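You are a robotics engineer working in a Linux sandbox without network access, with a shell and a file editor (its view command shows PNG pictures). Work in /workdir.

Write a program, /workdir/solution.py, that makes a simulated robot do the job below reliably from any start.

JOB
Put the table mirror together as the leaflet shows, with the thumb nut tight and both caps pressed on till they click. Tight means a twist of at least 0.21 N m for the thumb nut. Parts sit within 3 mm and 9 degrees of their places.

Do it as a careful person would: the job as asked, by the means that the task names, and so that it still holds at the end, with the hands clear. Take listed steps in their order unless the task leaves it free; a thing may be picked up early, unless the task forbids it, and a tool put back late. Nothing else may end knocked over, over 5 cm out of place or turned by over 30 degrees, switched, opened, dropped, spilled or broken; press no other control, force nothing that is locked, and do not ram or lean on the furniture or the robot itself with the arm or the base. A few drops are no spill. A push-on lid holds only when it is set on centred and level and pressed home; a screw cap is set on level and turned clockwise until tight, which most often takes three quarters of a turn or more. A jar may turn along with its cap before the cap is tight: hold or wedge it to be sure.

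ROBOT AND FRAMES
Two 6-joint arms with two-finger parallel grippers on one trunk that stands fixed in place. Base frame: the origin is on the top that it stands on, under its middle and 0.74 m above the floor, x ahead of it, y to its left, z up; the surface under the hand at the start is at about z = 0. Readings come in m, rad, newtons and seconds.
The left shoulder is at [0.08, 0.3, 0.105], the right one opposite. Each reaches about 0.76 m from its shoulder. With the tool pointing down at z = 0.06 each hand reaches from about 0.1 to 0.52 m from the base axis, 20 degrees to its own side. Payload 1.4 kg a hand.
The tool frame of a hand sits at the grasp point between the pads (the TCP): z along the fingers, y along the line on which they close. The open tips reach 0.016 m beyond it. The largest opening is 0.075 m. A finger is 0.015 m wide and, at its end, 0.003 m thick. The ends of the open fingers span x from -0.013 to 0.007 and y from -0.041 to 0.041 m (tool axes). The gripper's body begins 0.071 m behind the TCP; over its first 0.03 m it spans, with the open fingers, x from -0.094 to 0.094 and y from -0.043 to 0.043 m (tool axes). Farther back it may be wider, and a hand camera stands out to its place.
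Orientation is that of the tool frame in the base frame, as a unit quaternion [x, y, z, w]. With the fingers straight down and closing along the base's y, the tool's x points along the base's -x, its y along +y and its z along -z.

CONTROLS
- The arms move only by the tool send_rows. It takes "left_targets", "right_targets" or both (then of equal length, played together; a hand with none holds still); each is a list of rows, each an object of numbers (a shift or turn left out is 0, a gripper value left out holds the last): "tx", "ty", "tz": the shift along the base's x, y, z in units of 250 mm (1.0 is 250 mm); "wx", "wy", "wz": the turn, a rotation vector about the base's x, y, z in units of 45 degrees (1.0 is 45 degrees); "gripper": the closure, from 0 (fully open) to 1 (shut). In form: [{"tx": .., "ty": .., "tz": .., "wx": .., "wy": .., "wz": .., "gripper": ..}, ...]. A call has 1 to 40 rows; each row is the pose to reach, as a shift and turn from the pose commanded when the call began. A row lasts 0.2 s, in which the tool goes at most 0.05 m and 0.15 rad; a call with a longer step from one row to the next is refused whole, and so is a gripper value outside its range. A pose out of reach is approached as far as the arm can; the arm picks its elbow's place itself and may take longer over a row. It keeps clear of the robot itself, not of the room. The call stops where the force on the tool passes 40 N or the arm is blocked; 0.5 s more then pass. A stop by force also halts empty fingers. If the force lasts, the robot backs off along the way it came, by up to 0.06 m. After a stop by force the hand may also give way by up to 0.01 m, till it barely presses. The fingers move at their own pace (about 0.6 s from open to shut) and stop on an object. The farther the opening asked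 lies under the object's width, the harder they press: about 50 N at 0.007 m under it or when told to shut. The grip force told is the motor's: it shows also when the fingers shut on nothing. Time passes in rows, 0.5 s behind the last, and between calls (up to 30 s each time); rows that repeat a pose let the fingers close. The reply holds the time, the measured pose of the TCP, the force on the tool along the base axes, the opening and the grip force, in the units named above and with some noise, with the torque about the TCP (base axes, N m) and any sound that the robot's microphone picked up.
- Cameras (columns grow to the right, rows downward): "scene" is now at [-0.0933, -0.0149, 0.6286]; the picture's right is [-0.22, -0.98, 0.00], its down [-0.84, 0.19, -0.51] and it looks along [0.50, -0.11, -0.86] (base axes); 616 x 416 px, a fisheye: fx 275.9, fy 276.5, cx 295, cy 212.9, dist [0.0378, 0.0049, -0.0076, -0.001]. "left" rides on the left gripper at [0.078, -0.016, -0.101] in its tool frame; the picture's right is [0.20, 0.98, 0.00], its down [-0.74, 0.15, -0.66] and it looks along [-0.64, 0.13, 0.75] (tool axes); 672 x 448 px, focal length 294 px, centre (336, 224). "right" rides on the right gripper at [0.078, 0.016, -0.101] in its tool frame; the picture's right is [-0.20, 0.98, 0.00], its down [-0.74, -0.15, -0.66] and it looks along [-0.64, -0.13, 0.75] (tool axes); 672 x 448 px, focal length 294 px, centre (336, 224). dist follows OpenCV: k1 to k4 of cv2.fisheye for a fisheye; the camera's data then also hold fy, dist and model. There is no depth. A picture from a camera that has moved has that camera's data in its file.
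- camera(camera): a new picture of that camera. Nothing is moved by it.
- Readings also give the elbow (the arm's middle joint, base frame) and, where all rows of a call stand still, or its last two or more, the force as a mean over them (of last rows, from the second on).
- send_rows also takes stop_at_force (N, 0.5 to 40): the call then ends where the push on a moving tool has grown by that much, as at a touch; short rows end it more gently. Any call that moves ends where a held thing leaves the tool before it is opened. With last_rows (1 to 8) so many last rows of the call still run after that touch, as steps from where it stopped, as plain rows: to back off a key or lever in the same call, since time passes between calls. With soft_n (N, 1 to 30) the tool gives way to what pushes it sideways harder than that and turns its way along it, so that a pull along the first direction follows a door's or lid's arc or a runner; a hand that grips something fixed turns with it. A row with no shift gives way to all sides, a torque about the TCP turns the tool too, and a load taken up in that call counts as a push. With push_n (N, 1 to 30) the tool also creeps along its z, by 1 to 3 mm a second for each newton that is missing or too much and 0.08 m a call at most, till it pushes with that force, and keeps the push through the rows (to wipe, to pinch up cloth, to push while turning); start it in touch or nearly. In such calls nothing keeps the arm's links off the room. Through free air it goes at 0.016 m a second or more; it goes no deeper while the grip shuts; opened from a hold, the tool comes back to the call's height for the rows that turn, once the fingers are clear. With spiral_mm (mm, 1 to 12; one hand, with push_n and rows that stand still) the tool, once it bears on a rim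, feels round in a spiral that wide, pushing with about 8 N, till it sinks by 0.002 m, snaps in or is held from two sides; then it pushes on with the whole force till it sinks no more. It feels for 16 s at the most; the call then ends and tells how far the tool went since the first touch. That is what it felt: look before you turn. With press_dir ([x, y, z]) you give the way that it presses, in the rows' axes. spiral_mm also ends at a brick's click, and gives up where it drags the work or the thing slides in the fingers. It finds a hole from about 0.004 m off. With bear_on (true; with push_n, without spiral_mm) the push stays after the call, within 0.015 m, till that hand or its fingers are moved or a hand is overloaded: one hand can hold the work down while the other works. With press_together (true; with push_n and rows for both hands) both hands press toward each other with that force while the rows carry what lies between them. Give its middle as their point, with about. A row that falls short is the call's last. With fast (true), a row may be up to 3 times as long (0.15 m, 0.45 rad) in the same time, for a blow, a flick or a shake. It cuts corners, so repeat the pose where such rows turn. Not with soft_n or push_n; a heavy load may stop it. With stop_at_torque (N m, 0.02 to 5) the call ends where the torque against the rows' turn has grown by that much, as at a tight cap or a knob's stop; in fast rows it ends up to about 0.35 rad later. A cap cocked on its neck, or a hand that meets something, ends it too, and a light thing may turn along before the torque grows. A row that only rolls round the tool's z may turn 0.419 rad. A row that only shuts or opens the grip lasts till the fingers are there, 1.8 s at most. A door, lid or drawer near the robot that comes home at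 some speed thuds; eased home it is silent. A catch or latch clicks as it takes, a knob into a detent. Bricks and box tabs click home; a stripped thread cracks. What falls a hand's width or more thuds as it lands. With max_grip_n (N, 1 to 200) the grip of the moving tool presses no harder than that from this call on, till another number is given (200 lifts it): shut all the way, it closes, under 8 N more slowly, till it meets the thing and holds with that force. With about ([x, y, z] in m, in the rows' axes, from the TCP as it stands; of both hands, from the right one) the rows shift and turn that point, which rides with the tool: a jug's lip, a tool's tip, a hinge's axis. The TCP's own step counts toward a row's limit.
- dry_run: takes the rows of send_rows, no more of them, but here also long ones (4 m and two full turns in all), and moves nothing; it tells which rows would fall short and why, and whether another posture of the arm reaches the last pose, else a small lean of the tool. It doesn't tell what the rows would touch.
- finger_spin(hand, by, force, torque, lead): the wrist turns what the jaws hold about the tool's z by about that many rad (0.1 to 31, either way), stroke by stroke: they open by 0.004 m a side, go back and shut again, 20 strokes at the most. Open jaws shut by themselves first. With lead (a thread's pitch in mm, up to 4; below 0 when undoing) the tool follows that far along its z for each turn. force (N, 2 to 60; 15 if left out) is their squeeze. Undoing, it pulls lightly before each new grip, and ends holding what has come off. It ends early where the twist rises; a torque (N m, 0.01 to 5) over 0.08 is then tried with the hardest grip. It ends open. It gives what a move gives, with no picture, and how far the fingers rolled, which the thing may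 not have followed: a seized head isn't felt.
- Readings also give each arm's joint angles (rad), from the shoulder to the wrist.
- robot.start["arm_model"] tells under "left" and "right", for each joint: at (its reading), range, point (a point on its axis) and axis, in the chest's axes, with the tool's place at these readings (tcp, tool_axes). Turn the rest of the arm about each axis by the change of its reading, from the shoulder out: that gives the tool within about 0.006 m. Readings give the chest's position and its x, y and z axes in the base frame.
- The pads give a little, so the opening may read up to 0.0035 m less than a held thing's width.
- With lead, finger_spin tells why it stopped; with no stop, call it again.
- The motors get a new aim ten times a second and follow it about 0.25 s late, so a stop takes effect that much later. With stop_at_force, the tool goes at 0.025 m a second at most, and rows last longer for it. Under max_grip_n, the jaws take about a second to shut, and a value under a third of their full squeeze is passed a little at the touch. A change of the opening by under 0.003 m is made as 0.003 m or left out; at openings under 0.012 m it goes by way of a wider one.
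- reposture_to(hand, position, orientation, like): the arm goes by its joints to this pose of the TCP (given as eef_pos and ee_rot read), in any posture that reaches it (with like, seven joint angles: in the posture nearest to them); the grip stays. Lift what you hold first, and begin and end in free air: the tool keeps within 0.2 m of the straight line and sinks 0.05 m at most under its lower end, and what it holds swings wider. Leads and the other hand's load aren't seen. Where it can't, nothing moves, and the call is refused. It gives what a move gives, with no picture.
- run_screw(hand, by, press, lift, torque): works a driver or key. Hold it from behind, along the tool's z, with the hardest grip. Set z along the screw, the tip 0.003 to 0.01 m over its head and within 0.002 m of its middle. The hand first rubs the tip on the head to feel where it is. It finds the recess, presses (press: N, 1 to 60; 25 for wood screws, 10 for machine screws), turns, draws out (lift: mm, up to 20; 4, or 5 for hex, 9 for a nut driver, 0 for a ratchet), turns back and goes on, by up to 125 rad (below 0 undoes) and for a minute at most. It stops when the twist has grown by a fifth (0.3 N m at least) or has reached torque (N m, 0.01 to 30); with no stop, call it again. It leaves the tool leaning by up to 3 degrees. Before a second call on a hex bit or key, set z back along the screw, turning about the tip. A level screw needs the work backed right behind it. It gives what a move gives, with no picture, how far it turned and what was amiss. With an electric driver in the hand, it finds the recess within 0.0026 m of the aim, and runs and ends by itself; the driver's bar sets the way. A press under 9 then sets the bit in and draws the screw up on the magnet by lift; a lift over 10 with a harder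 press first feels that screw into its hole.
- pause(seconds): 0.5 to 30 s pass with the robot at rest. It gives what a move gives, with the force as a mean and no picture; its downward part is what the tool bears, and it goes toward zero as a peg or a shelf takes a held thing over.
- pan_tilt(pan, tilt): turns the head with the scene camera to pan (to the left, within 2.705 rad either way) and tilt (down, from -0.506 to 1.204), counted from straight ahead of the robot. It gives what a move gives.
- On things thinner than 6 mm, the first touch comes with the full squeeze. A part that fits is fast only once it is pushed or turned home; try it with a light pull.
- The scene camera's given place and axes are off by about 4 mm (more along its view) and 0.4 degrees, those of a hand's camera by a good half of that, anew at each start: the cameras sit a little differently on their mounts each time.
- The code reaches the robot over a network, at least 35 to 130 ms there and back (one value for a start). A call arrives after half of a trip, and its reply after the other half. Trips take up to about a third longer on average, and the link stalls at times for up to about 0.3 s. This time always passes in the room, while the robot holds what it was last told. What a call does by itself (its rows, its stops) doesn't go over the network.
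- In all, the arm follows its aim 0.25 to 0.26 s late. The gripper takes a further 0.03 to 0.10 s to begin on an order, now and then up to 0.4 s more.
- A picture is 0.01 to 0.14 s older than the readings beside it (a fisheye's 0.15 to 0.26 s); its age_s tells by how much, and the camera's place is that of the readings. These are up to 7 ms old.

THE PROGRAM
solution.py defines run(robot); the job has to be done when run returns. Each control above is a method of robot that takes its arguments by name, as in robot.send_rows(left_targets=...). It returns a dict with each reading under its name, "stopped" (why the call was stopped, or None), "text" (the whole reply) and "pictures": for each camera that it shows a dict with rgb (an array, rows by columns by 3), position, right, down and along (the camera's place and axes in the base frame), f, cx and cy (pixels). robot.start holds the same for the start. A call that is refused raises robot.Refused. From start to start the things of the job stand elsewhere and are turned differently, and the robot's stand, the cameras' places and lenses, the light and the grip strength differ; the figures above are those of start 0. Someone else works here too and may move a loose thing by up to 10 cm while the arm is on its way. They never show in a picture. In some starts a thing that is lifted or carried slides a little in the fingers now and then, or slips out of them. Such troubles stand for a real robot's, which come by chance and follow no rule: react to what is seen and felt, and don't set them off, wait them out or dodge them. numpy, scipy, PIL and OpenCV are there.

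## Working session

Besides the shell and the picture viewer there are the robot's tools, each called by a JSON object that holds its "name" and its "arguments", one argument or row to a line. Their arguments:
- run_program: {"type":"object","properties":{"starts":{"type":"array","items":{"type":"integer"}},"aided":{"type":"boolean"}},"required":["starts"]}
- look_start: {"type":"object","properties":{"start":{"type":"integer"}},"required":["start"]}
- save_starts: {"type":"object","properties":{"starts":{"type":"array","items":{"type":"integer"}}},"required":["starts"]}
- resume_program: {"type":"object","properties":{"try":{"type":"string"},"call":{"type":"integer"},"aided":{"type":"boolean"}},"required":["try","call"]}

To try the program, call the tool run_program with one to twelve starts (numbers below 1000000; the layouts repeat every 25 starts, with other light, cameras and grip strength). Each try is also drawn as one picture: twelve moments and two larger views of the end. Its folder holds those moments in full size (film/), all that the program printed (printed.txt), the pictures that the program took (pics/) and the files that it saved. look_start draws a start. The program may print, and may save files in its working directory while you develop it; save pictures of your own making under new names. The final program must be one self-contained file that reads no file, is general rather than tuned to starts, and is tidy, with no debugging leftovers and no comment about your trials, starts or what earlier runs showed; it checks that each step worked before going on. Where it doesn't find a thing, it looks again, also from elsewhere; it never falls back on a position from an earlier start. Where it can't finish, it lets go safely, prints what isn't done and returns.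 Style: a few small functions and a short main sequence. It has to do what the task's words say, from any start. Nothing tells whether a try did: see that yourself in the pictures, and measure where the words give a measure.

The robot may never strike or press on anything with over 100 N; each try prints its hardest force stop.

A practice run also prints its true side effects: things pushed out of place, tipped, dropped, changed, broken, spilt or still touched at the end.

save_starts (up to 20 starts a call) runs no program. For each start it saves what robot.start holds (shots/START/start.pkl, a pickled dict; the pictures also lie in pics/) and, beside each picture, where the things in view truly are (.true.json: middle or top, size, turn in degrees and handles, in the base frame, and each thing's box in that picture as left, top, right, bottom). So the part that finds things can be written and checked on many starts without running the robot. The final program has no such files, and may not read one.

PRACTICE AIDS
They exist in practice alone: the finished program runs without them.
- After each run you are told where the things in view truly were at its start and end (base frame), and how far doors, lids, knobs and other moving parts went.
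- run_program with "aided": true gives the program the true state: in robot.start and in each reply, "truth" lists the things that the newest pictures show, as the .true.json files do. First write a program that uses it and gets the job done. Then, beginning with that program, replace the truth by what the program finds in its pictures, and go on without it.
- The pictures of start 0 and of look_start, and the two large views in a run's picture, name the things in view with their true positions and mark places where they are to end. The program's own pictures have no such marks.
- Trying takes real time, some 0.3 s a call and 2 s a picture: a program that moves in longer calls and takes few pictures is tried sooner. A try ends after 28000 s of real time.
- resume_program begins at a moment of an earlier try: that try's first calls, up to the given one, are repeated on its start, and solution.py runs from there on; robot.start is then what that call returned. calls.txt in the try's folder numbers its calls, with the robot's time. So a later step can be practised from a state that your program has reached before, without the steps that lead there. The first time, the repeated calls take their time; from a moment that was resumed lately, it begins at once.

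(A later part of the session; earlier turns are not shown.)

```bash
cd /workdir && cat src/j_skills.py src/k_main.py
```

```text
# ---------------------------------------------------------------- handling

EXITS = np.array([(0, 0, -1), (0.6, 0, -0.8), (1, 0, -0.2), (-0.6, 0, -0.8)])
SUNK = {"crossbar": 4, "nut": 9}  # a part is in once it is less than so many millimetres over its seat; else 5
COARSE, FAIR = spread([2.5, 2.5, 2], [2, 2, 3]), spread([1.6, 1.2, 1.2], [1.5, 1.5, 2.5])


def ranked(costs):
    """Where the finite costs are, the lowest first."""
    return np.argsort(costs, None)[:np.isfinite(costs).sum()]


def choices(world, name, costs):
    """Arms and styles of grasp by rising effort; after setbacks, in a somewhat shuffled order."""
    for k in ranked(costs + world.rng.uniform(0, 0.3 * max(world.setbacks - 1, 0), costs.shape))[:30]:
        yield world.arms[SIDES[k // costs.shape[1]]], k % costs.shape[1]
    raise Trouble(f"the {name} is out of reach")


def clear_way(room, arm, start, end, name):
    """Whether the hand, open for a part, can go straight from one pose to another."""
    return room.free(arm, arm.solve(line(start, end, 0.008)), 0, gape(name), other=PARK).all()


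def doorways(world, arm, tool, name):
    """Poses from which the open hand can go straight to a grasp, and to which it can withdraw."""
    room, exits = Room(world, world.poses()), np.r_[EXITS, [tool[2, :3]]]
    doors = tool @ frame(np.vstack([exits * depth for depth in (0.04, 0.055, 0.07, 0.085, 0.1, 0.03)]))
    for margin in (12 * MM, 6 * MM, 2 * MM):
        for door in doors[room.free(arm, arm.solve(doors), margin, [0, gape(name), OPEN], other=PARK)]:
            if clear_way(room, arm, tool, door, name):
                yield door


def way_in(world, arm, name, holds):
    """The easiest of these tool poses in a part's frame to which there is a free way, and its doorway; or None."""
    pose = world.belief.pose(name)
    costs = effort(arm, name, pose, holds, lift_for(world, name), Room(world, world.poses(name)))
    return next(((holds[k], door) for k in ranked(costs) for door in doorways(world, arm, pose @ holds[k], name)), None)


def withdraw(world, arm, name):
    """Opens the fingers and draws the hand back from a part."""
    world.grip(arm, gape(name))
    tool = world.belief.pose(arm.side)
    world.glide(arm, next(doorways(world, arm, tool, name), tool @ frame(-Z * 0.03)))


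def seize(world, arm, name):
    """Shuts the fingers, and makes sure that they have the part."""
    world.grip(arm, 0)
    if not -4 < arm.opening / MM - WIDTH[kind(name)] < 5:
        world.unsure.add(name)
        withdraw(world, arm, name)
        raise Trouble(f"the fingers have missed the {name}")


def raised(arm, tool, lift):
    """The pose so far above another, with as much to spare as the arm's reach allows."""
    poses = frame(np.outer(lift + np.array([0, 5, 10, 15]) * MM, Z)) @ tool
    return poses[(arm.room_to_move(arm.solve(poses[1:])) > 0.05).sum()]


def steer(world, arm, mover, goal, tolerance, *needed):
    """Looks and corrects till the tool or its load is at the goal, a function that gives the pose."""
    for looks in range(6):
        if arm.held:
            world.unsettle(arm.held, 1)
        world.look(arm, *needed)
        seen = world.belief.pose(mover)
        for attempt in range(6):
            if (abs(world.offset(mover, goal())) < tolerance * (1 + 0.2 * attempt)).all():
                if not attempt or norm(world.offset(mover, seen)[:2]) < looks * tolerance[0]:
                    return
                break
            world.glide(arm, goal() @ world.belief.relate(mover, arm.side)[0])
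    raise Trouble(f"the {arm.side} hand does not get to its place")


def reach_for(world, arm, name, holds):
    """Brings the open fingers round a part, in the easiest of these tool poses in its frame."""
    belief = world.belief
    for attempt in range(3):
        way = way_in(world, arm, name, holds)
        if way is None:
            raise Trouble(f"no free way to the {name}")
        hold, door = way
        if attempt and clear_way(Room(world, world.poses()), arm, belief.pose(arm.side), belief.pose(name) @ hold, name):
            break
        world.approach(arm, arm.solve(door), gape(name))
        world.look(arm, name)
    world.glide(arm, frame(Z * MM) @ belief.pose(name) @ hold)
    steer(world, arm, arm.side, lambda: belief.pose(name) @ hold, FAIR, name)
    return hold


def squaring(name, hold):
    """How a part swings between the closing pads till its flats lie on them."""
    flats = GRASPS[kind(name)][0, :, :3, 1] @ hold[:3, :3]
    turn = np.cross(flats[flats[:, 1].argmax()], Y) * (kind(name) in ("column", "nut", "cap"))
    return PADS @ frame(turn=turn) @ inv(PADS)


def pick(world, name, costs):
    """Takes a part and lifts it clear."""
    belief, styles = world.belief, GRASPS[kind(name)]
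    arm, style = next((arm, k) for arm, k in choices(world, name, costs) if way_in(world, arm, name, styles[k]))
    hold, lift = reach_for(world, arm, name, styles[style]), lift_for(world, name)
    world.handled.add(name)
    seize(world, arm, name)
    arm.held, swing = name, squaring(name, hold)
    belief.attach(name, arm.side)
    belief.value[name], hold = swing @ belief.value[name], hold @ inv(swing)
    belief.loosen(name, spread([0.7, 2, 0.7], [3, 1, 3]), hold)
    belief.insist(name, arm.side, hold, spread([9, 0.2, 9], [0.5, 9, 0.5]))
    world.glide(arm, raised(arm, belief.pose(arm.side), lift), pace=0.008)
    world.unsettle(name, 2)
    world.look(arm, name)
    return arm


def carry_effort(world, arm, poses, lift, room=None):
    """Effort of bringing the held part to these poses as it is held, for each turn that it allows."""
    return effort(arm, arm.held, poses[..., None, :, :], turns(arm.held) @ inv(world.belief.value[arm.held]), lift, room)


def bring(world, arm, pose, lift):
    """Carries the held part to above a pose."""
    costs = carry_effort(world, arm, pose, lift, Room(world, world.poses(arm.held)))
    costs = np.minimum(costs, carry_effort(world, arm, pose, lift) + 2 * BLIND)
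    if np.isinf(costs.min()):
        raise Trouble(f"the place for the {arm.held} is out of reach")
    tool = pose @ turns(arm.held)[costs.argmin()] @ inv(world.belief.value[arm.held])
    world.approach(arm, arm.solve(raised(arm, tool, lift)))


def lower(world, arm, goal, way, lag):
    """Lowers the held part bit by bit till it lags so far behind, then eases off."""
    belief, height = world.belief, way + 2 * MM
    tool = goal @ inv(belief.value[arm.held])
    while height > -2.5 * MM and belief.pose(arm.held)[2, 3] - goal[2, 3] < height + lag:
        height = max(height - (4 if height > way - 5 * MM else 10) * MM, -3 * MM)
        world.glide(arm, frame(Z * height) @ tool, pace=0.004, press=True)
    world.glide(arm, belief.pose(arm.side))


def release(world, arm, parent, pose):
    """Lets go of the held part, which should come to rest at this pose, withdraws and looks at it."""
    name, arm.held = arm.held, None
    world.last_seen[name] = pose[:3, 3]
    if parent:
        world.mount(name, parent, inv(world.belief.pose(parent)) @ pose)
    else:
        world.put(name, pose)
    withdraw(world, arm, name)
    world.look(arm, name)


def set_down(world, arm, spot, rest):
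    """Lets go of the held part at one pose on the table, from which it should settle into the other."""
    name = arm.held

    def goal():
        return turned_like(spot, world.belief.pose(name), name)

    bring(world, arm, spot, HOVER)
    steer(world, arm, name, lambda: frame(Z * 8 * MM) @ goal(), COARSE, name)
    lower(world, arm, goal(), 6 * MM, 3 * MM)
    release(world, arm, None, rest)


def insert(world, arm, parent, place, way):
    """Puts the held part into its place, a function that gives the pose, from so far above."""
    name, bases, sunk = arm.held, world.belief.lineage(parent), SUNK.get(kind(arm.held), 5)
    fine = spread([0.7, 0.7, 1.6], [1, 1, 0.7 * MM / shape_of(name).radius / DEG])

    def goal():
        return turned_like(place(), world.belief.pose(name), name)

    def within(aside, above):
        error = world.offset(name, goal())
        return norm(error[:2]) < aside * MM and error[2] < above * MM

    bring(world, arm, place(), way + HOVER)
    for _ in range(3):
        world.jostle(0.5)
        steer(world, arm, name, lambda: frame(Z * (way + 3 * MM)) @ goal(), fine, bases[-1], parent, name)
        lower(world, arm, goal(), way, 5 * MM)
        if not within(5, sunk):
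            if kind(name) != "cap":
                world.command(arm, [{}] * 3, push_n=5, spiral_mm=4, press_dir=[0, 0, -1])
            world.jostle(3)
            world.unsettle(name, 3)
            world.look(arm, bases[-1], parent, name)
        if within(5, sunk) or kind(name) == "cap" and within(1.4, 9):  # a cap slides down its bevel once it is let go
            world.jostle(1)
            return release(world, arm, parent, frame(Z * REST.get(kind(name), 0)) @ place())
        world.rise(arm, max(way + 4 * MM - world.offset(name, goal())[2], 3 * MM))
    raise Trouble(f"the {name} does not go into its place")


def halfway(world, arm, seats=None):
    """Where to let go of the held part and how it then rests, to be taken on to where these efforts apply."""
    name, room, options = arm.held, Room(world, world.poses(arm.held)), [(np.inf,)]
    ways, spare = RESTS[kind(name)]

    def total(places, loose, rest, room=None):
        onward = efforts(world, name, places @ rest, HOVER, room)
        onward = 0 if seats is None else np.minimum(least(onward + seats), least(onward) + 3 * RELAY)
        return carry_effort(world, arm, places @ loose, HOVER, room).min(-1) + onward

    for (tip, yaw), tilt in itertools.product(ways, sorted({0, spare, -spare}, key=abs)):
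        loose, rest = resting(name, tip + tilt, yaw), resting(name, tip, yaw)
        places = spots(world, name, room, np.arange(0, 360 if tip or tilt else 360 / shape_of(name).symmetry, 30), rest)
        places = world.rng.permutation(places[np.isfinite(carry_effort(world, arm, places @ loose, HOVER)).any(-1)])[:600]
        if len(places) and min(option[0] for option in options) > 3 * RELAY:
            places = places[np.argsort(total(places, loose, rest))[:80]]
            costs = total(places, loose, rest, room) + tip / 90 + abs(tilt) / 15
            options.append((costs.min(), places[costs.argmin()] @ loose, places[costs.argmin()] @ rest))
    cost, *poses = min(options, key=lambda option: option[0])
    if np.isinf(cost):
        raise Trouble(f"no free spot for the {name}")
    return poses


def fetch(world, step):
    """Gets a part into a grasp that suits its seat, setting it down on the way where need be."""
    lift, lean = SEATS[step][3] * MM + HOVER, {"nut": 25, "mirror": 60, "post": 55}.get(kind(step), 48) * DEG
    for _ in range(5):
        room = Room(world, world.poses(step))
        seats = seat_efforts(world, step, seat(world, step), room)
        if np.isinf(seats).all():
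            raise Trouble(f"the seat of the {step} is out of reach")
        onward = np.minimum(seats, least(seats) + (np.inf if step == "mirror" else 1.5 * RELAY))
        arm = world.holder() or pick(world, step, pick_efforts(world, step, world.poses(), thorough=True) + onward)
        if step == "mirror" or (-world.belief.value[step][2, 2] > np.cos(lean)
                                and carry_effort(world, arm, seat(world, step), lift, room).min() < least(seats) + 2 * RELAY):
            return arm
        set_down(world, arm, *halfway(world, arm, seats))
    raise Trouble(f"no grasp of the {step} suits its seat")


# ---------------------------------------------------------------- fastening

TWIST = 0.34  # N m beyond the arm's own friction: safely tight, and well short of stripping the thread
PITCH = 1 * MM / (2 * np.pi)
FINGERTIPS = np.concatenate(grasps("cap", 18, (0, 30, 60), (0, 15, 25, 35, 45), back=6.5)) @ frame(-X * 5 * MM)


def over_nut(world, yaws):
    """Tool poses that hold the nut when it is turned to these angles in the room."""
    middle = world.belief.pose("foot")[:3, 3] + Z * world.belief.value["nut"][2, 3]
    return frame(middle, np.multiply.outer(yaws, Z)) @ GRASPS["nut"][0, 0]


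def plan_stroke(world):
    """The arm, the angles at which its clockwise stroke begins and ends, and where its wrist is unrolled."""
    yaws, room, options = np.arange(0, 720, 15) * DEG, Room(world, world.poses("nut")), []
    for side, arm in world.arms.items():
        tools = over_nut(world, yaws)
        costs, rolls = effort(arm, "nut", tools, frame(), HOVER, room), abs(arm.solve(tools)[:, 5])
        for first, count in itertools.product(range(24), (4, 6, 8, 10, 12)):
            span = slice(first, first + count + 1)
            options.append((costs[span].mean() + rolls[span].min() - 0.1 * count, side,
                            yaws[first + count], yaws[first], yaws[span][rolls[span].argmin()]))
    cost, side, *angles = min(options)
    if np.isinf(cost):
        raise Trouble("no hand can turn the nut")
    return world.arms[side], *angles


def on_flats(world, yaw):
    """The nearest angle at which the pads lie on flats of the nut."""
    return yaw + (unframe(world.belief.pose("nut"))[5] - yaw + 15 * DEG) % (30 * DEG) - 15 * DEG


def swivel(world, arm, start, end, push=0, pace=0.12, **options):
    """Turns the hand about the nut's axis while pushing down. Gives the reply."""
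    path = arm.solve(over_nut(world, np.linspace(start, end, 2 + int(abs(end - start) / pace))[1:]))
    return world.follow(arm, [angles + arm.give(angles, push) for angles in path], press=push > 0, **options)


def let_go_of_nut(world, arm, start):
    """Opens the fingers after a turn that began at this angle. Gives the angle at which it ended."""
    belief, near = world.belief, start - np.pi / 2
    yaw = near - world.offset(arm.side, over_nut(world, near))[5]
    height = max(belief.value["nut"][2, 3] + (yaw - start) * PITCH, seat_on_parent("nut")[2, 3])
    world.mount("nut", "foot", frame(Z * height, Z * (yaw - unframe(belief.pose("foot"))[5])))
    swivel(world, arm, yaw, yaw, opening=gape("nut"))
    belief.loosen("foot", spread([1, 1, 0], [0, 0, 3]))
    world.unsettle("crossbar", 1)
    return yaw


def run_down(world, arm, start, end, wary):
    """Turns the nut till the twist rises, if wary in pieces, as the foot may turn along. Gives whether it rose."""
    swivel(world, arm, start, start, 4)
    stops = np.linspace(start, end, 2 + wary * int((start - end) / (30 * DEG)))
    for piece in zip(stops, stops[1:]):
        reply = swivel(world, arm, *piece, 4, 0.07 if wary else 0.12, stop_at_torque=0.2)
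        if reply["stopped"] or reply[arm.side + "_moment"][2] > 0.19:
            return True
    return False


def cinch(world, arm, start, yaw):
    """Turns the nut in small steps while feeling the twist. Gives the last angle and whether it is tight."""
    def step(k, push):
        return swivel(world, arm, yaw - 2 * DEG * (k - 1), yaw - 2 * DEG * k, push)[arm.side + "_moment"][2]

    swivel(world, arm, start, yaw + 10 * DEG)
    friction = np.mean([step(k, 0) for k in range(-4, 1)][1:])
    world.grip(arm, 0)
    for k in range(24):
        twist = step(k, min(6 + 0.6 * k, 14)) - friction
        if twist > TWIST or k > 7 and twist < 0.08:
            break
    return let_go_of_nut(world, arm, yaw), twist > TWIST


def tighten(world):
    """Runs the nut down stroke by stroke, and tightens it."""
    def above_seat():
        return world.offset("nut", seat(world, "nut"))[2]

    arm, first, last, unrolled = plan_stroke(world)
    yaw = on_flats(world, first - 10 * DEG)
    reach_for(world, arm, "nut", inv(world.belief.pose("nut")) @ over_nut(world, np.array([yaw])))
    for stroke in range(int(10 * 2 * np.pi / (first - last))):
        seize(world, arm, "nut")
        stopped = run_down(world, arm, yaw, last, above_seat() < 1.7 * MM)
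        yaw, tight = let_go_of_nut(world, arm, yaw), False
        if stopped or stroke % 3 == 0:
            world.look(arm, "foot", "nut")
        if stopped and above_seat() < 3 * MM:
            yaw, tight = cinch(world, arm, yaw, on_flats(world, unrolled + 10 * DEG))
        if tight:
            withdraw(world, arm, "nut")
            return world.look(arm, "foot")
        end, yaw = yaw, on_flats(world, first - 10 * DEG)
        swivel(world, arm, end, yaw)
    raise Trouble("the nut does not get tight")


def press_home(world, name):
    """Presses a cap down with the shut fingers till it clicks."""
    belief, room = world.belief, Room(world, world.poses(name))
    costs = np.array([effort(arm, name, belief.pose(name), FINGERTIPS, 2 * HOVER, room) for arm in world.arms.values()])
    parked = [[norm(arm.angles() - PARK) < 0.1] for arm in world.arms.values()]
    arm, k = next(choices(world, name, costs + 0.3 * np.array(parked)))
    world.approach(arm, arm.solve(frame(Z * 2 * HOVER) @ belief.pose(name) @ FINGERTIPS[k]), 0)
    steer(world, arm, arm.side, lambda: frame(Z * 5 * MM) @ belief.pose(name) @ FINGERTIPS[k], FAIR, "foot", name)
    touch = belief.pose(name) @ FINGERTIPS[k]
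    world.glide(arm, frame(-Z * 2 * MM) @ touch, pace=0.003, press=True)
    for force in range(7, 36, 4):
        if not world.clicked:
            world.follow(arm, [arm.solve(touch) + arm.give(arm.solve(touch), force)], press=True)
    world.follow(arm, [arm.solve(touch)])
    world.rise(arm, 2 * HOVER)
    world.jostle(1)
    if not world.clicked:
        world.unsure.add(name)
        raise Trouble(f"the {name} has not clicked")


# ---------------------------------------------------------------- the job

def put_away(world):
    """Puts a held part back in its stand or on the table."""
    arm = world.holder()
    if arm and arm.held in STORED:
        stand, pose = STORED[arm.held]
        insert(world, arm, stand, lambda: world.belief.pose(stand) @ pose, DEPTH[stand] * MM)
    elif arm:
        set_down(world, arm, *halfway(world, arm))


def place_foot(world):
    """Stands the foot where all the work can be reached."""
    put_away(world)
    if not world.handled:
        survey(world)
    site, poses = choose_site(world), world.poses()
    if np.allclose(site[:2, 3], poses["foot"][:2, 3]):
        world.put("foot", site)
    else:
        costs = pick_efforts(world, "foot", poses) + pick_efforts(world, "foot", {**poses, "foot": site})
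        set_down(world, pick(world, "foot", costs), site, site)


def is_seated(world, step):
    """Whether a part sits on its seat, but for the way that fastening takes it down."""
    above, upright = world.offset(step, seat(world, step))[2], world.belief.pose(step)[2, 2] > np.cos(8 * DEG)
    return (world.belief.parent[step] == SEATS[step][0] and above < REST.get(kind(step), 0) + 3.5 * MM
            and (upright or step == "mirror"))


def fit_part(world, step):
    """Puts a part on its seat, and fastens it if it is the nut or a cap. A cap that will not click is put on anew."""
    if world.holder() and world.holder().held != step:
        put_away(world)
    if not is_seated(world, step) or kind(step) == "cap" and world.setbacks % 3 == 2:
        insert(world, fetch(world, step), SEATS[step][0], lambda: seat(world, step), SEATS[step][3] * MM)
    if not is_seated(world, step):
        raise Trouble(f"the {step} does not sit right")
    if step == "nut":
        tighten(world)
    if kind(step) == "cap" and not world.clicked:
        press_home(world, step)


def assemble(world):
    """Does the leaflet's steps in turn, looking round before each and trying again after a setback."""
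    for _ in range(40):
        left = [step for step in STEPS if step not in world.done]
        if not left or world.setbacks > 5:
            return
        try:
            search(world)
            step = next(step for step in STEPS if step not in world.done)
            place_foot(world) if step == "foot" else fit_part(world, step)
            world.done.add(step)
            world.setbacks, world.clicked, world.guesses = 0, False, []
            print(f"done: {step}")
        except (Trouble, world.robot.Refused) as trouble:
            world.setbacks += 1
            print(f"setback: {trouble}")


def run(robot):
    world = World(robot)
    for stage in (wake_up, assemble, put_away, World.park):
        try:
            stage(world)
        except (Trouble, robot.Refused) as trouble:
            print(f"setback: {trouble}")
    left = [step for step in STEPS if step not in world.done]
    print("not done: " + ", ".join(left) if left else "the mirror is assembled")
```

```bash
cd /workdir && cat mock.py dev.py build.py rp.py lg.sh
```

```text
"""kinematic dry run of the whole job on the known layouts"""
import sys,json,time,core
src=open('core.py').read()+open('dev.py').read(); exec(src)
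from scipy.spatial import cKDTree
L=json.load(open('layouts.json')); VERB='v' in sys.argv[2:]
class Refused(Exception): pass
def clearance(w,arm,path,opening):
    poses=w.poses(arm.held); worst=(9,'')
    for n,T in poses.items():
        if n not in TREES: TREES[n]=cKDTree(shape_of(n).points)
        m,r=arm.balls(path); B=inv(T)
        d=(TREES[n].query(carry(B,m[:,4:].reshape(-1,3)))[0].reshape(len(path),-1)-r[4:]).min()
        worst=min(worst,(d,n))
    return worst
TREES={}
def follow(w,arm,path,opening=None,press=False,**o):
    path=np.array(path); Proxy.n+=1
    if arm.room_to_move(path).min()<0: NOTES.append('limit')
    c=clearance(w,arm,path,opening)
    if c[0]<0.001: NOTES.append(f'near {c[1]} {c[0]*1e3:.0f}')
    q=path[-1]-arm.bend(path[-1])
    for _ in range(2): q=path[-1]-arm.bend(q)
    arm.q=q
    if opening is not None: arm.opening=opening
    if press and arm.opening==0: w.clicked=True
    stop='stop_at_torque' in o and w.offset('nut',seat(w,'nut'))[2]<1e-3
    return {'stopped':stop,arm.side+'_moment':[0,0,0.5*press*('nut' in w.belief.parent and w.belief.parent['nut']=='foot' and w.offset('nut',seat(w,'nut'))[2]<1e-3)]}
def grip(w,arm,opening):
    if opening==0:
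        n=min(w.poses(*FIXED),key=lambda n:norm(carry(w.belief.pose(n),shape_of(n).points)-(w.belief.pose(arm.side)@PADS)[:3,3],axis=1).min()+0.02*(n in w.done or n not in STEPS[:len(w.done)+1]))
        opening=WIDTH[kind(n)]*MM
    arm.opening=opening
World.follow=follow; World.grip=grip; World.look=lambda *a:None
World.command=lambda w,*a,**k:NOTES.append('spiral')
search=survey=lambda w:None
_say=say
def say(*a):
    if VERB: _say(*a)
    if a[0] in('TROUBLE','halfway','NO ROUTE, rising'): NOTES.append(a[-1] if len(a)<2 else a[0] if a[0]=='halfway' else a[1])
    if a[0]=='at': NOTES.append(short(a[1])+a[2].split()[1]+('r'+a[2].split()[3] if a[2].split()[3] not in('0','-0') else ''))
    if a[0]=='steered' and 'cap' in a[1] and W0[0].belief.pose(a[1])[2,3]>0.1: NOTES.append('IN' if (inv(seat(W0[0],a[1]))@W0[0].belief.pose(W0[0].holder().side))[0,0]>0 else 'out')
    if a[0]=='site': NOTES.append(str((a[1][:2]*1e3).round()))
def world_for(s):
    st=pickle.load(open(f'shots/{s}/start.pkl','rb'))
    class R: start=st
    R.Refused=Refused
    th=list(L[str(s)]); names=[t['name'] for t in th]
    if 'leaflet' not in names: th.append(dict(name='leaflet',centre=[0.61,-0.1,0],yaw=-90))
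    if 'thumb nut' not in names: th.append(dict(name='nut',centre=[0.45,-0.35,0],yaw=0))
    if names.count('post cap')<2: th.append(dict(name='cap',centre=[0.514,-0.254,0] if s==9 else [0.48,-0.2,0],yaw=0))
    w=World(R); from_truth(w,th)
    for arm in w.arms.values(): follow(w,arm,[PARK])
    return w
NOTES=[]; W0=[]
if __name__=='__main__':
  for s in eval(sys.argv[1]):
    w=world_for(s); W0[:]=[w]; NOTES.clear(); t=time.time(); Proxy.n=0
    if not VERB: G['print']=lambda *a,**k:None
    assemble(w)
    try: w.park()
    except Trouble: pass
    G['print']=builtins.print; print(s,f'{time.time()-t:.0f}s',__import__('resource').getrusage(0).ru_maxrss>>10,'MB',len(w.done),Proxy.n,'|'.join(NOTES),flush=True)
import pickle,time,threading,os,sys,gzip
np.set_printoptions(precision=2,suppress=True,linewidth=170)
def truth_objs(truth):
    out={}; posts=[]; cnt={}
    for t in truth:
        n=t['name'].split()[-1]; c=np.array(t['centre'],float); R=Z*t['yaw']*DEG
        if n!='mirror': c[2]=0.008 if n=='post' else 0
        else: c[2]=0.080; out['rack']=frame([c[0],c[1],0],R)
        if n=='post': posts.append(c); Rp=R
        if n in('post','cap'): cnt[n]=cnt.get(n,0)+1; n=f'{n} {cnt[n]}'
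        out[n]=frame(c,R)
    if len(posts)==2: out['holder']=frame([*np.mean(posts,0)[:2],0],Rp)
    return out
def overlay(view,names=None,sc=2,extra={}):
    im=cv2.resize(view.rgb.astype(np.uint8),None,fx=sc,fy=sc,interpolation=cv2.INTER_CUBIC)
    for n,T in {**view.things,**extra}.items():
        if n.split()[0] in('palm','finger','stand') or (names and n not in names): continue
        P,N,rim=view.outline(n,T)[:3]
        for u,r in zip(view.project(carry(T,P)),rim):
            x,y=((u+0.5)*sc-0.5).round().astype(int); cv2.rectangle(im,(x,y),(x+(sc>2),y+(sc>2)),(0,255,0) if r else (255,0,255),-1)
    return im
def from_truth(w,things,noise=None):
    for n,T in truth_objs(things).items():
        if n in STORED: continue
        sy=shape_of(n).symmetry; w.put(n,T,spread([3,3,0.1],[0.1,0.1,{12:10,4:30}.get(sy,3)])); w.missing.discard(n); w.places.append(T[:3,3])
T00=time.time(); W=[]; WALL=collections.Counter(); SAVE=[False]
def watchdog(sec):
    def bye(): print('WATCHDOG',flush=True); os._exit(1)
    t=threading.Timer(sec,bye); t.daemon=True; t.start()
def six(x): return '['+' '.join(f'{v:.1f}' for v in x*np.r_[[1e3]*3,[1/DEG]*3])+']'
import builtins
def print(*a,**k):
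    if SAVE[0]:
        with open('log.txt','a') as o: builtins.print(*a,file=o)
    t=' '.join(map(str,a))
    if not SAVE[0] or re.match(r'not done|the mirror is|WATCH|.\d+. (end|TROUBLE|REFUSED)',t): builtins.print(re.sub(r'@.*|{.*','',t)[:90] if SAVE[0] else t,flush=True)
def say(*a): print(f'[{Proxy.n}]',*[six(x) if isinstance(x,np.ndarray) and x.shape==(6,) else x for x in a],flush=True)
def log(*a):
    if W: flush(W[0])
    say(*a)
class Proxy:
    n=0; pics=0; truth=None
    def __init__(s,robot): s.r=robot; s.start=robot.start; s.Refused=robot.Refused
    def __getattr__(s,k):
        f=getattr(s.r,k)
        def g(**kw):
            t0=time.time(); Proxy.n+=1
            try: o=f(**kw)
            except s.Refused as e: log('REFUSED',str(e)[:300]); raise
            WALL[k]+=time.time()-t0; WALL['n '+k]+=1
            if k=='camera': Proxy.truth=o.get('truth'); Proxy.pics+=1
            else: s.last=o
            t=o.get('text','')
            if k not in('camera','dry_run'):
                extra=[l for l in t.split('\n') if l and not re.match(r'(t|left_.*|right_.*|chest.*|head.*|truth.*):',l) and 'joints allow' not in l and 'stops so far' not in l]
                if o.get('stopped') or extra: log(k,'STOP' if o.get('stopped') else '',' | '.join(extra)[:400])
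            return o
        return g
def state(w):
    b=w.belief
    return dict(n=Proxy.n,b=(b.value,b.parent,b.rows,b.cov),w={k:v for k,v in w.__dict__.items() if k not in('robot','belief','arms','last_view','extra','grip')},arms={s:{k:v for k,v in a.__dict__.items() if k!='belief'} for s,a in w.arms.items()})
def checkpoint(w,label,**extra):
    if SAVE[0]: pickle.dump({**state(w),**extra},gzip.open(f'ck_{Proxy.n:03d}.pkl','wb',1)); log('CHECKPOINT',label,f'{time.time()-T00:.0f}s')
def rebuild(d,robot=None):
    w=World.__new__(World); w.__dict__.update(d['w']); w.robot=robot; b=w.belief=Belief(); b.value,b.parent,b.rows,b.cov=d['b']; w.arms={}
    for s,v in d['arms'].items(): a=Arm.__new__(Arm); a.__dict__.update(v); a.belief=b; w.arms[s]=b.arms[s]=a; a.__dict__.setdefault('snags',[])
    w.__dict__.setdefault('guesses',[]); w.__dict__.setdefault('last_seen',{})
    w.extra=d; return w
def restore(robot,path):
    d=pickle.load(gzip.open(path)); w=rebuild(d,robot); Proxy.n=d['n']
    if robot:
        q=[a.q for a in w.arms.values()]
        if 'left_eef_pos' in robot.start: w.take(robot.start)
        log('restored',[((a.q-x)*1e3).round().tolist() for a,x in zip(w.arms.values(),q)])
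    return w
def wrap(owner,name):
    def deco(f):
        old=owner[name] if isinstance(owner,dict) else getattr(owner,name)
        g=lambda *a,**k:f(old,*a,**k)
        owner.__setitem__(name,g) if isinstance(owner,dict) else setattr(owner,name,g)
    return deco
G=globals(); FITS=[]
def short(n): return n[:3]+(n[-1] if ' ' in n else '')
@wrap(World,'seek')
def _(f,w,view,name,near):
    r=f(w,view,name,near)
    if r is not near: view.near=f'{near.share*99:.0f}>{norm((r.pose-near.pose)[:3,3])*1e3:.0f}mm>'
    return r
@wrap(World,'measure')
def _(f,w,view,name,*a):
    view.near=None; r=f(w,view,name,*a); fit=view.fits[name]
    if r is not None: view.notes=getattr(view,'notes',[])+[f"{'' if r else '!'}{short(name)} {view.near or ''}{fit.share*99:.0f}/{fit.count:.0f}"+('' if r or name not in view.things else f' p{view.presence(name):.1f}')]
    return r
def truth_error(w,name,truth):
    if name not in w.poses() or name in FIXED: return ''
    P=w.belief.pose(name); pts=shape_of(name).points; c=carry(P,(pts.min(0)+pts.max(0))[None]/2)[0]
    ts=[t for t in truth if t['name'].split()[-1]==kind(name)]
    if not ts: return ''
    t=min(ts,key=lambda t:norm(t['centre']-c)); e=(c-t['centre'])*1e3; arc=360/shape_of(name).symmetry
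    dy=(np.degrees(np.arctan2(P[1,0],P[0,0]))-t['yaw']+arc/2)%arc-arc/2
    return f"{short(name)}({e[0]:.0f},{e[1]:.0f},{e[2]:.0f} y{dy:.0f} t{np.degrees(np.arccos(min(P[2,2],1))):.0f}/{t['tilt']})"
def flush(w):
    v=w.__dict__.pop('last_view',None)
    if v is not None:
        e=' '.join(filter(None,[truth_error(w,n,v.truth) for n in getattr(v,'needed',[])])) if v.truth else ''
        print(f'[{v.n}] look',v.camera[0],' '.join(getattr(v,'notes',[])),'|',e,flush=True)
@wrap(World,'view')
def _(f,w,*a):
    flush(w); v=w.last_view=f(w,*a); v.n=Proxy.n; v.truth=Proxy.truth; W[:]=[w]
    if SAVE[0]:
        with open('looks.pkl','ab') as o: pickle.dump({**state(w),'camera':a[0],'pic':Proxy.pics,'truth':Proxy.truth},o)
    return v
@wrap(World,'look')
def _(f,w,arm,*needed):
    try: return f(w,arm,*needed)
    finally:
        if hasattr(w,'last_view'): w.last_view.needed=list(dict.fromkeys(needed)); flush(w)
@wrap(G,'best_guess')
def _(f,w,view,name):
    s,T=f(w,view,name)
    if s>0.4: say('guess',view.camera[0],name,round(s,2),'' if T is None else f'{T[:2,3]} up{T[2,2]:.0f}')
    return s,T
@wrap(G,'search')
def _(f,w):
    checkpoint(w,next((s for s in STEPS if s not in w.done),'')); return f(w)
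@wrap(G,'steer')
def _(f,w,arm,mover,goal,*a):
    n=Proxy.n; f(w,arm,mover,goal,*a); log('steered',mover,w.offset(mover,goal()),Proxy.n-n,'calls')
@wrap(G,'lower')
def _(f,w,arm,goal,way,lag):
    f(w,arm,goal,way,lag); log('lowered',arm.held,w.offset(arm.held,goal))
@wrap(G,'choices')
def _(f,w,name,costs):
    for arm,k in f(w,name,costs): log('choice',arm.side,k,f'{costs[SIDES.index(arm.side),k]:.1f}'); yield arm,k
@wrap(G,'seize')
def _(f,w,arm,name):
    g=w.grip
    def grip(a,o):
        g(a,o)
        if o==0 and not -4<a.opening/MM-WIDTH[kind(name)]<5: log('shut at',a.opening*1e3)
    w.grip=grip
    try: f(w,arm,name)
    finally: del w.grip
@wrap(World,'rise')
def _(f,w,arm,h):
    if h==0.02 and sys._getframe(2).f_code.co_name=='travel': log('NO ROUTE, rising')
    return f(w,arm,h)
@wrap(G,'reach_for')
def _(f,w,arm,name,holds):
    w.hold=h=f(w,arm,name,holds); log('at',name,f'pitch {np.degrees(np.arcsin(-h[2,0])):.0f} roll {np.degrees(np.arcsin(h[2,1])):.0f} up {h[2,2]:.1f}'); return h
@wrap(G,'pick')
def _(f,w,name,costs):
    arm=f(w,name,costs); log('in hand',name,unframe(w.belief.value[name]@w.hold),f'w{arm.opening*1e3:.1f}'); return arm
@wrap(G,'release')
def _(f,w,arm,parent,pose):
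    name=arm.held; f(w,arm,parent,pose); log('released',name,parent,w.offset(name,pose))
@wrap(G,'choose_site')
def _(f,w):
    s=f(w); log('site',unframe(s)); return s
@wrap(G,'halfway')
def _(f,w,*a):
    s=f(w,*a); log('halfway',unframe(s[0]),unframe(s[1])); return s
@wrap(G,'let_go_of_nut')
def _(f,w,arm,start):
    y=f(w,arm,start); log('stroke',f'{(y-start)/DEG:.0f}',f"z{w.offset('nut',seat(w,'nut'))[2]*1e3:.1f}",'M',*MOM); MOM.clear(); return y
MOM=[]
@wrap(G,'swivel')
def _(f,w,arm,start,end,*a,**k):
    r=f(w,arm,start,end,*a,**k)
    if end<start: MOM.append(r[arm.side+'_moment'][2])
    return r
@wrap(Trouble,'__init__')
def _(f,s,*a):
    import traceback; f(s,*a); log('TROUBLE',*a,'@','>'.join(x.name for x in traceback.extract_stack() if x.name not in('_','<lambda>','<module>'))[-90:])
@wrap(G,'run')
def _(f,robot):
    watchdog(2400); SAVE[0]=True; f(Proxy(robot)); log('end',f'{time.time()-T00:.0f}s cpu {time.process_time():.0f}',{k:round(v) for k,v in WALL.items()})
import sys,glob
src=''.join(open(f).read() for f in sorted(glob.glob('/workdir/src/[a-z]_*.py')))
open('/workdir/core.py','w').write(src.rstrip()+'\n')
if len(sys.argv)>1:
    extra='' if sys.argv[1]=='final' else '\n\n'+''.join(open('/workdir/'+f).read()+'\n' for f in sys.argv[1:])
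    open('/workdir/solution.py','w').write(src.rstrip()+'\n'+extra)
"""replay helpers: load(run) -> dict n->state ; world_at(run,n) -> (w, view, pic)"""
import sys,json,glob,time
exec(open('/workdir/core.py').read()+open('/workdir/dev.py').read())
from PIL import Image
import functools
@functools.lru_cache(4)
def looks(run):
    out={}
    with open(f'/workdir/runs/{run}/looks.pkl','rb') as f:
        while True:
            try: p=f.tell(); d=pickle.load(f); out[d['n']]=p
            except EOFError: return out
def state_at(run,n):
    with open(f'/workdir/runs/{run}/looks.pkl','rb') as f: f.seek(looks(run)[n]); return pickle.load(f)
def picture(run,k):
    fs=[f for f in sorted(glob.glob(f'/workdir/runs/{run}/pics/*.png')) if not f.split('/')[-1].startswith('000_')]
    return pic_file(fs[k-1])
def pic_file(f):
    j=json.load(open(f[:-4]+'.json')); j['rgb']=np.array(Image.open(f).convert('RGB')); j['file']=f; return j
def fake_robot(run):
    class R:
        start={'pictures':{c:pic_file(f'/workdir/runs/{run}/pics/000_{c}.png') for c in('left','right','scene')}}
        class Refused(Exception): pass
    return R
def world_at(run,n):
    d=state_at(run,n); w=rebuild(d,fake_robot(run)); pic=picture(run,d['pic']); Proxy.n=n; Proxy.truth=d['truth']
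    return w,w.view(d['camera'],pic)
def crop(view,name,sc=5,half=45,names=None,extra={}):
    u=view.project(view.things[name][None,:3,3])[0].round().astype(int); im=overlay(view,names,sc,extra); raw=overlay(view,['x'],sc)
    def c(i): i=np.pad(i,((half*sc,)*2,(half*sc,)*2,(0,0))); x,y=np.clip(u,0,np.array(view.rgb.shape[1::-1])-1); return i[y*sc:(y+2*half)*sc,x*sc:(x+2*half)*sc]
    return np.vstack([c(raw),c(im)])
def show(ims,f='/tmp/a.png'): Image.fromarray(np.hstack(ims) if isinstance(ims,list) else ims).save(f)
def why(w,arm,angles,opening,margin=0.002,load=None):
    """which tests of Room.free fail"""
    out=[]; angles=angles[None]
    for n,p in {**w.poses(arm.held),'walls':None}.items():
        room=Room(w,{} if p is None else {n:p})
        if p is not None: room.maps[room.maps==1000]=0
        pts=carry(arm.tool_at(angles),np.vstack([(FINGER_POINTS + Y * width / 2) * [1, sign, 1] for width in np.ravel(opening) for sign in (-1, 1)]))
        m,r=arm.balls(angles); a=(room.above(pts,np.array([[margin]]))-margin+2*MM)[0]
        if a.min()<0: out.append(f'{n}: finger {a.min()*1e3:.0f} {(a<0).sum()}')
        for wide, deep in ((0.6, 1), (0.85, 0.8), (1, 0.53)):
            a=(room.above(m[:,4:],wide*(r[4:]+margin))-deep*(r[4:]+margin))[0]
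            if a.min()<0: out.append(f'{n}: balls {np.flatnonzero(a<0)+4} {a.min()*1e3:.0f}')
    m,r=arm.balls(angles); own=(norm(m[:,16:,None]-m[:,None,:6],axis=-1).min(2)-r[0]-r[16:])[0]
    return out,f'own {own.min()*1e3:.0f}',f'lee {arm.room_to_move(angles)[0]:.3f}'
#!/bin/sh
# lg.sh RUN from to : log lines by call number
awk -v a=$2 -v b=$3 '{ if (match($0,/^\[[0-9]+\]/)) n=substr($0,2,RLENGTH-2)+0; if (n>=a && n<=b && $0 !~ /send_rows  stops so far[^|]*$/) print }' $(ls runs/$1/log.txt 2>/dev/null || echo runs/$1/printed.txt) | sed 's/@ .*assemble>/@ /' | cut -c1-${4:-190}
```

```bash
cd /workdir && ls runs | grep ^029; for s in 220 213; do echo == $s; grep -n -E "TROUBLE|done:|site|released foot" runs/029_start$s/printed.txt | cut -c1-170 | head -24; done; echo == 217; grep -n -E "TROUBLE|done:|site|body" runs/029_start217/printed.txt | cut -c1-200 | head -40
```

```text
029_start200
029_start202
029_start205
029_start210
029_start211
029_start213
029_start215
029_start216
029_start217
029_start218
029_start219
029_start220
== 220
26:[44] site [160.0 80.0 0.0 0.0 0.0 -75.0]
40:[68] released foot None [-0.1 -1.4 0.0 -0.0 -0.0 0.7]
41:done: foot
58:done: column
76:done: crossbar
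118:done: nut
135:done: post 1
152:done: post 2
170:done: mirror
192:done: cap 1
216:done: cap 2
== 213
29:[50] site [120.0 -60.0 0.0 -0.0 -0.0 -90.0]
44:[75] released foot None [1.0 -1.1 -0.0 -0.0 0.0 0.1]
45:done: foot
63:done: column
80:done: crossbar
118:[243] TROUBLE the fingers have missed the nut @ _run_module_as_main>_run_code>run>assemble>fit_part>tighten>seize
135:done: nut
152:done: post 1
170:done: post 2
188:done: mirror
211:done: cap 1
216:[409] TROUBLE the cap 2 is not where it should be @ _run_module_as_main>_run_code>run>assemble>fit_part>fetch>pick>reach_for>look
223:[416] TROUBLE the cap 2 is not where it should be @ _run_module_as_main>_run_code>run>assemble>fit_part>fetch>pick>reach_for>look
230:[424] TROUBLE the cap 2 is not where it should be @ _run_module_as_main>_run_code>run>assemble>fit_part>fetch>pick>reach_for>look
244:[442] TROUBLE the cap 2 is not where it should be @ _run_module_as_main>_run_code>run>assemble>fit_part>fetch>pick>reach_for>look
265:[478] TROUBLE the cap 2 is not where it should be @ _run_module_as_main>_run_code>run>assemble>fit_part>fetch>pick>reach_for>look
281:[502] TROUBLE the cap 2 is not where it should be @ _run_module_as_main>_run_code>run>assemble>fit_part>fetch>pick>reach_for>look
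283:not done: cap 2
== 217
26:[43] site [120.0 -80.0 0.0 -0.0 -0.0 -105.0]
40:done: foot
58:done: column
76:done: crossbar
118:done: nut
135:done: post 1
154:done: post 2
173:done: mirror
194:[374] send_rows  right hand out of reach, approached as far as the arm can: row 1 (row 1: the arm would meet the robot's body; short by 0.006 m and 0.035 rad)
195:[374] TROUBLE the right arm was stopped @ _run_module_as_main>_run_code>run>assemble>fit_part>press_home>follow>send>command
201:[375] TROUBLE the right arm is at the end of its reach @ _run_module_as_main>_run_code>run>assemble>fit_part>press_home>approach>travel>rise>glide
225:done: cap 1
238:[420] TROUBLE the cap 2 has slipped out of the fingers @ n>_run_code>run>assemble>fit_part>fetch>set_down>bring>approach>travel>follow>send>command
257:[441] TROUBLE the cap 2 has slipped out of the fingers @ n>_run_code>run>assemble>fit_part>fetch>set_down>bring>approach>travel>follow>send>command
265:[448] TROUBLE the cap 2 is out of reach @ _run_module_as_main>_run_code>run>assemble>fit_part>fetch>pick><genexpr>>choices
269:[449] TROUBLE the cap 2 is out of reach @ _run_module_as_main>_run_code>run>assemble>fit_part>fetch>pick><genexpr>>choices
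273:[450] TROUBLE the cap 2 is out of reach @ _run_module_as_main>_run_code>run>assemble>fit_part>fetch>pick><genexpr>>choices
277:[451] TROUBLE the cap 2 is out of reach @ _run_module_as_main>_run_code>run>assemble>fit_part>fetch>pick><genexpr>>choices
279:not done: cap 2
```

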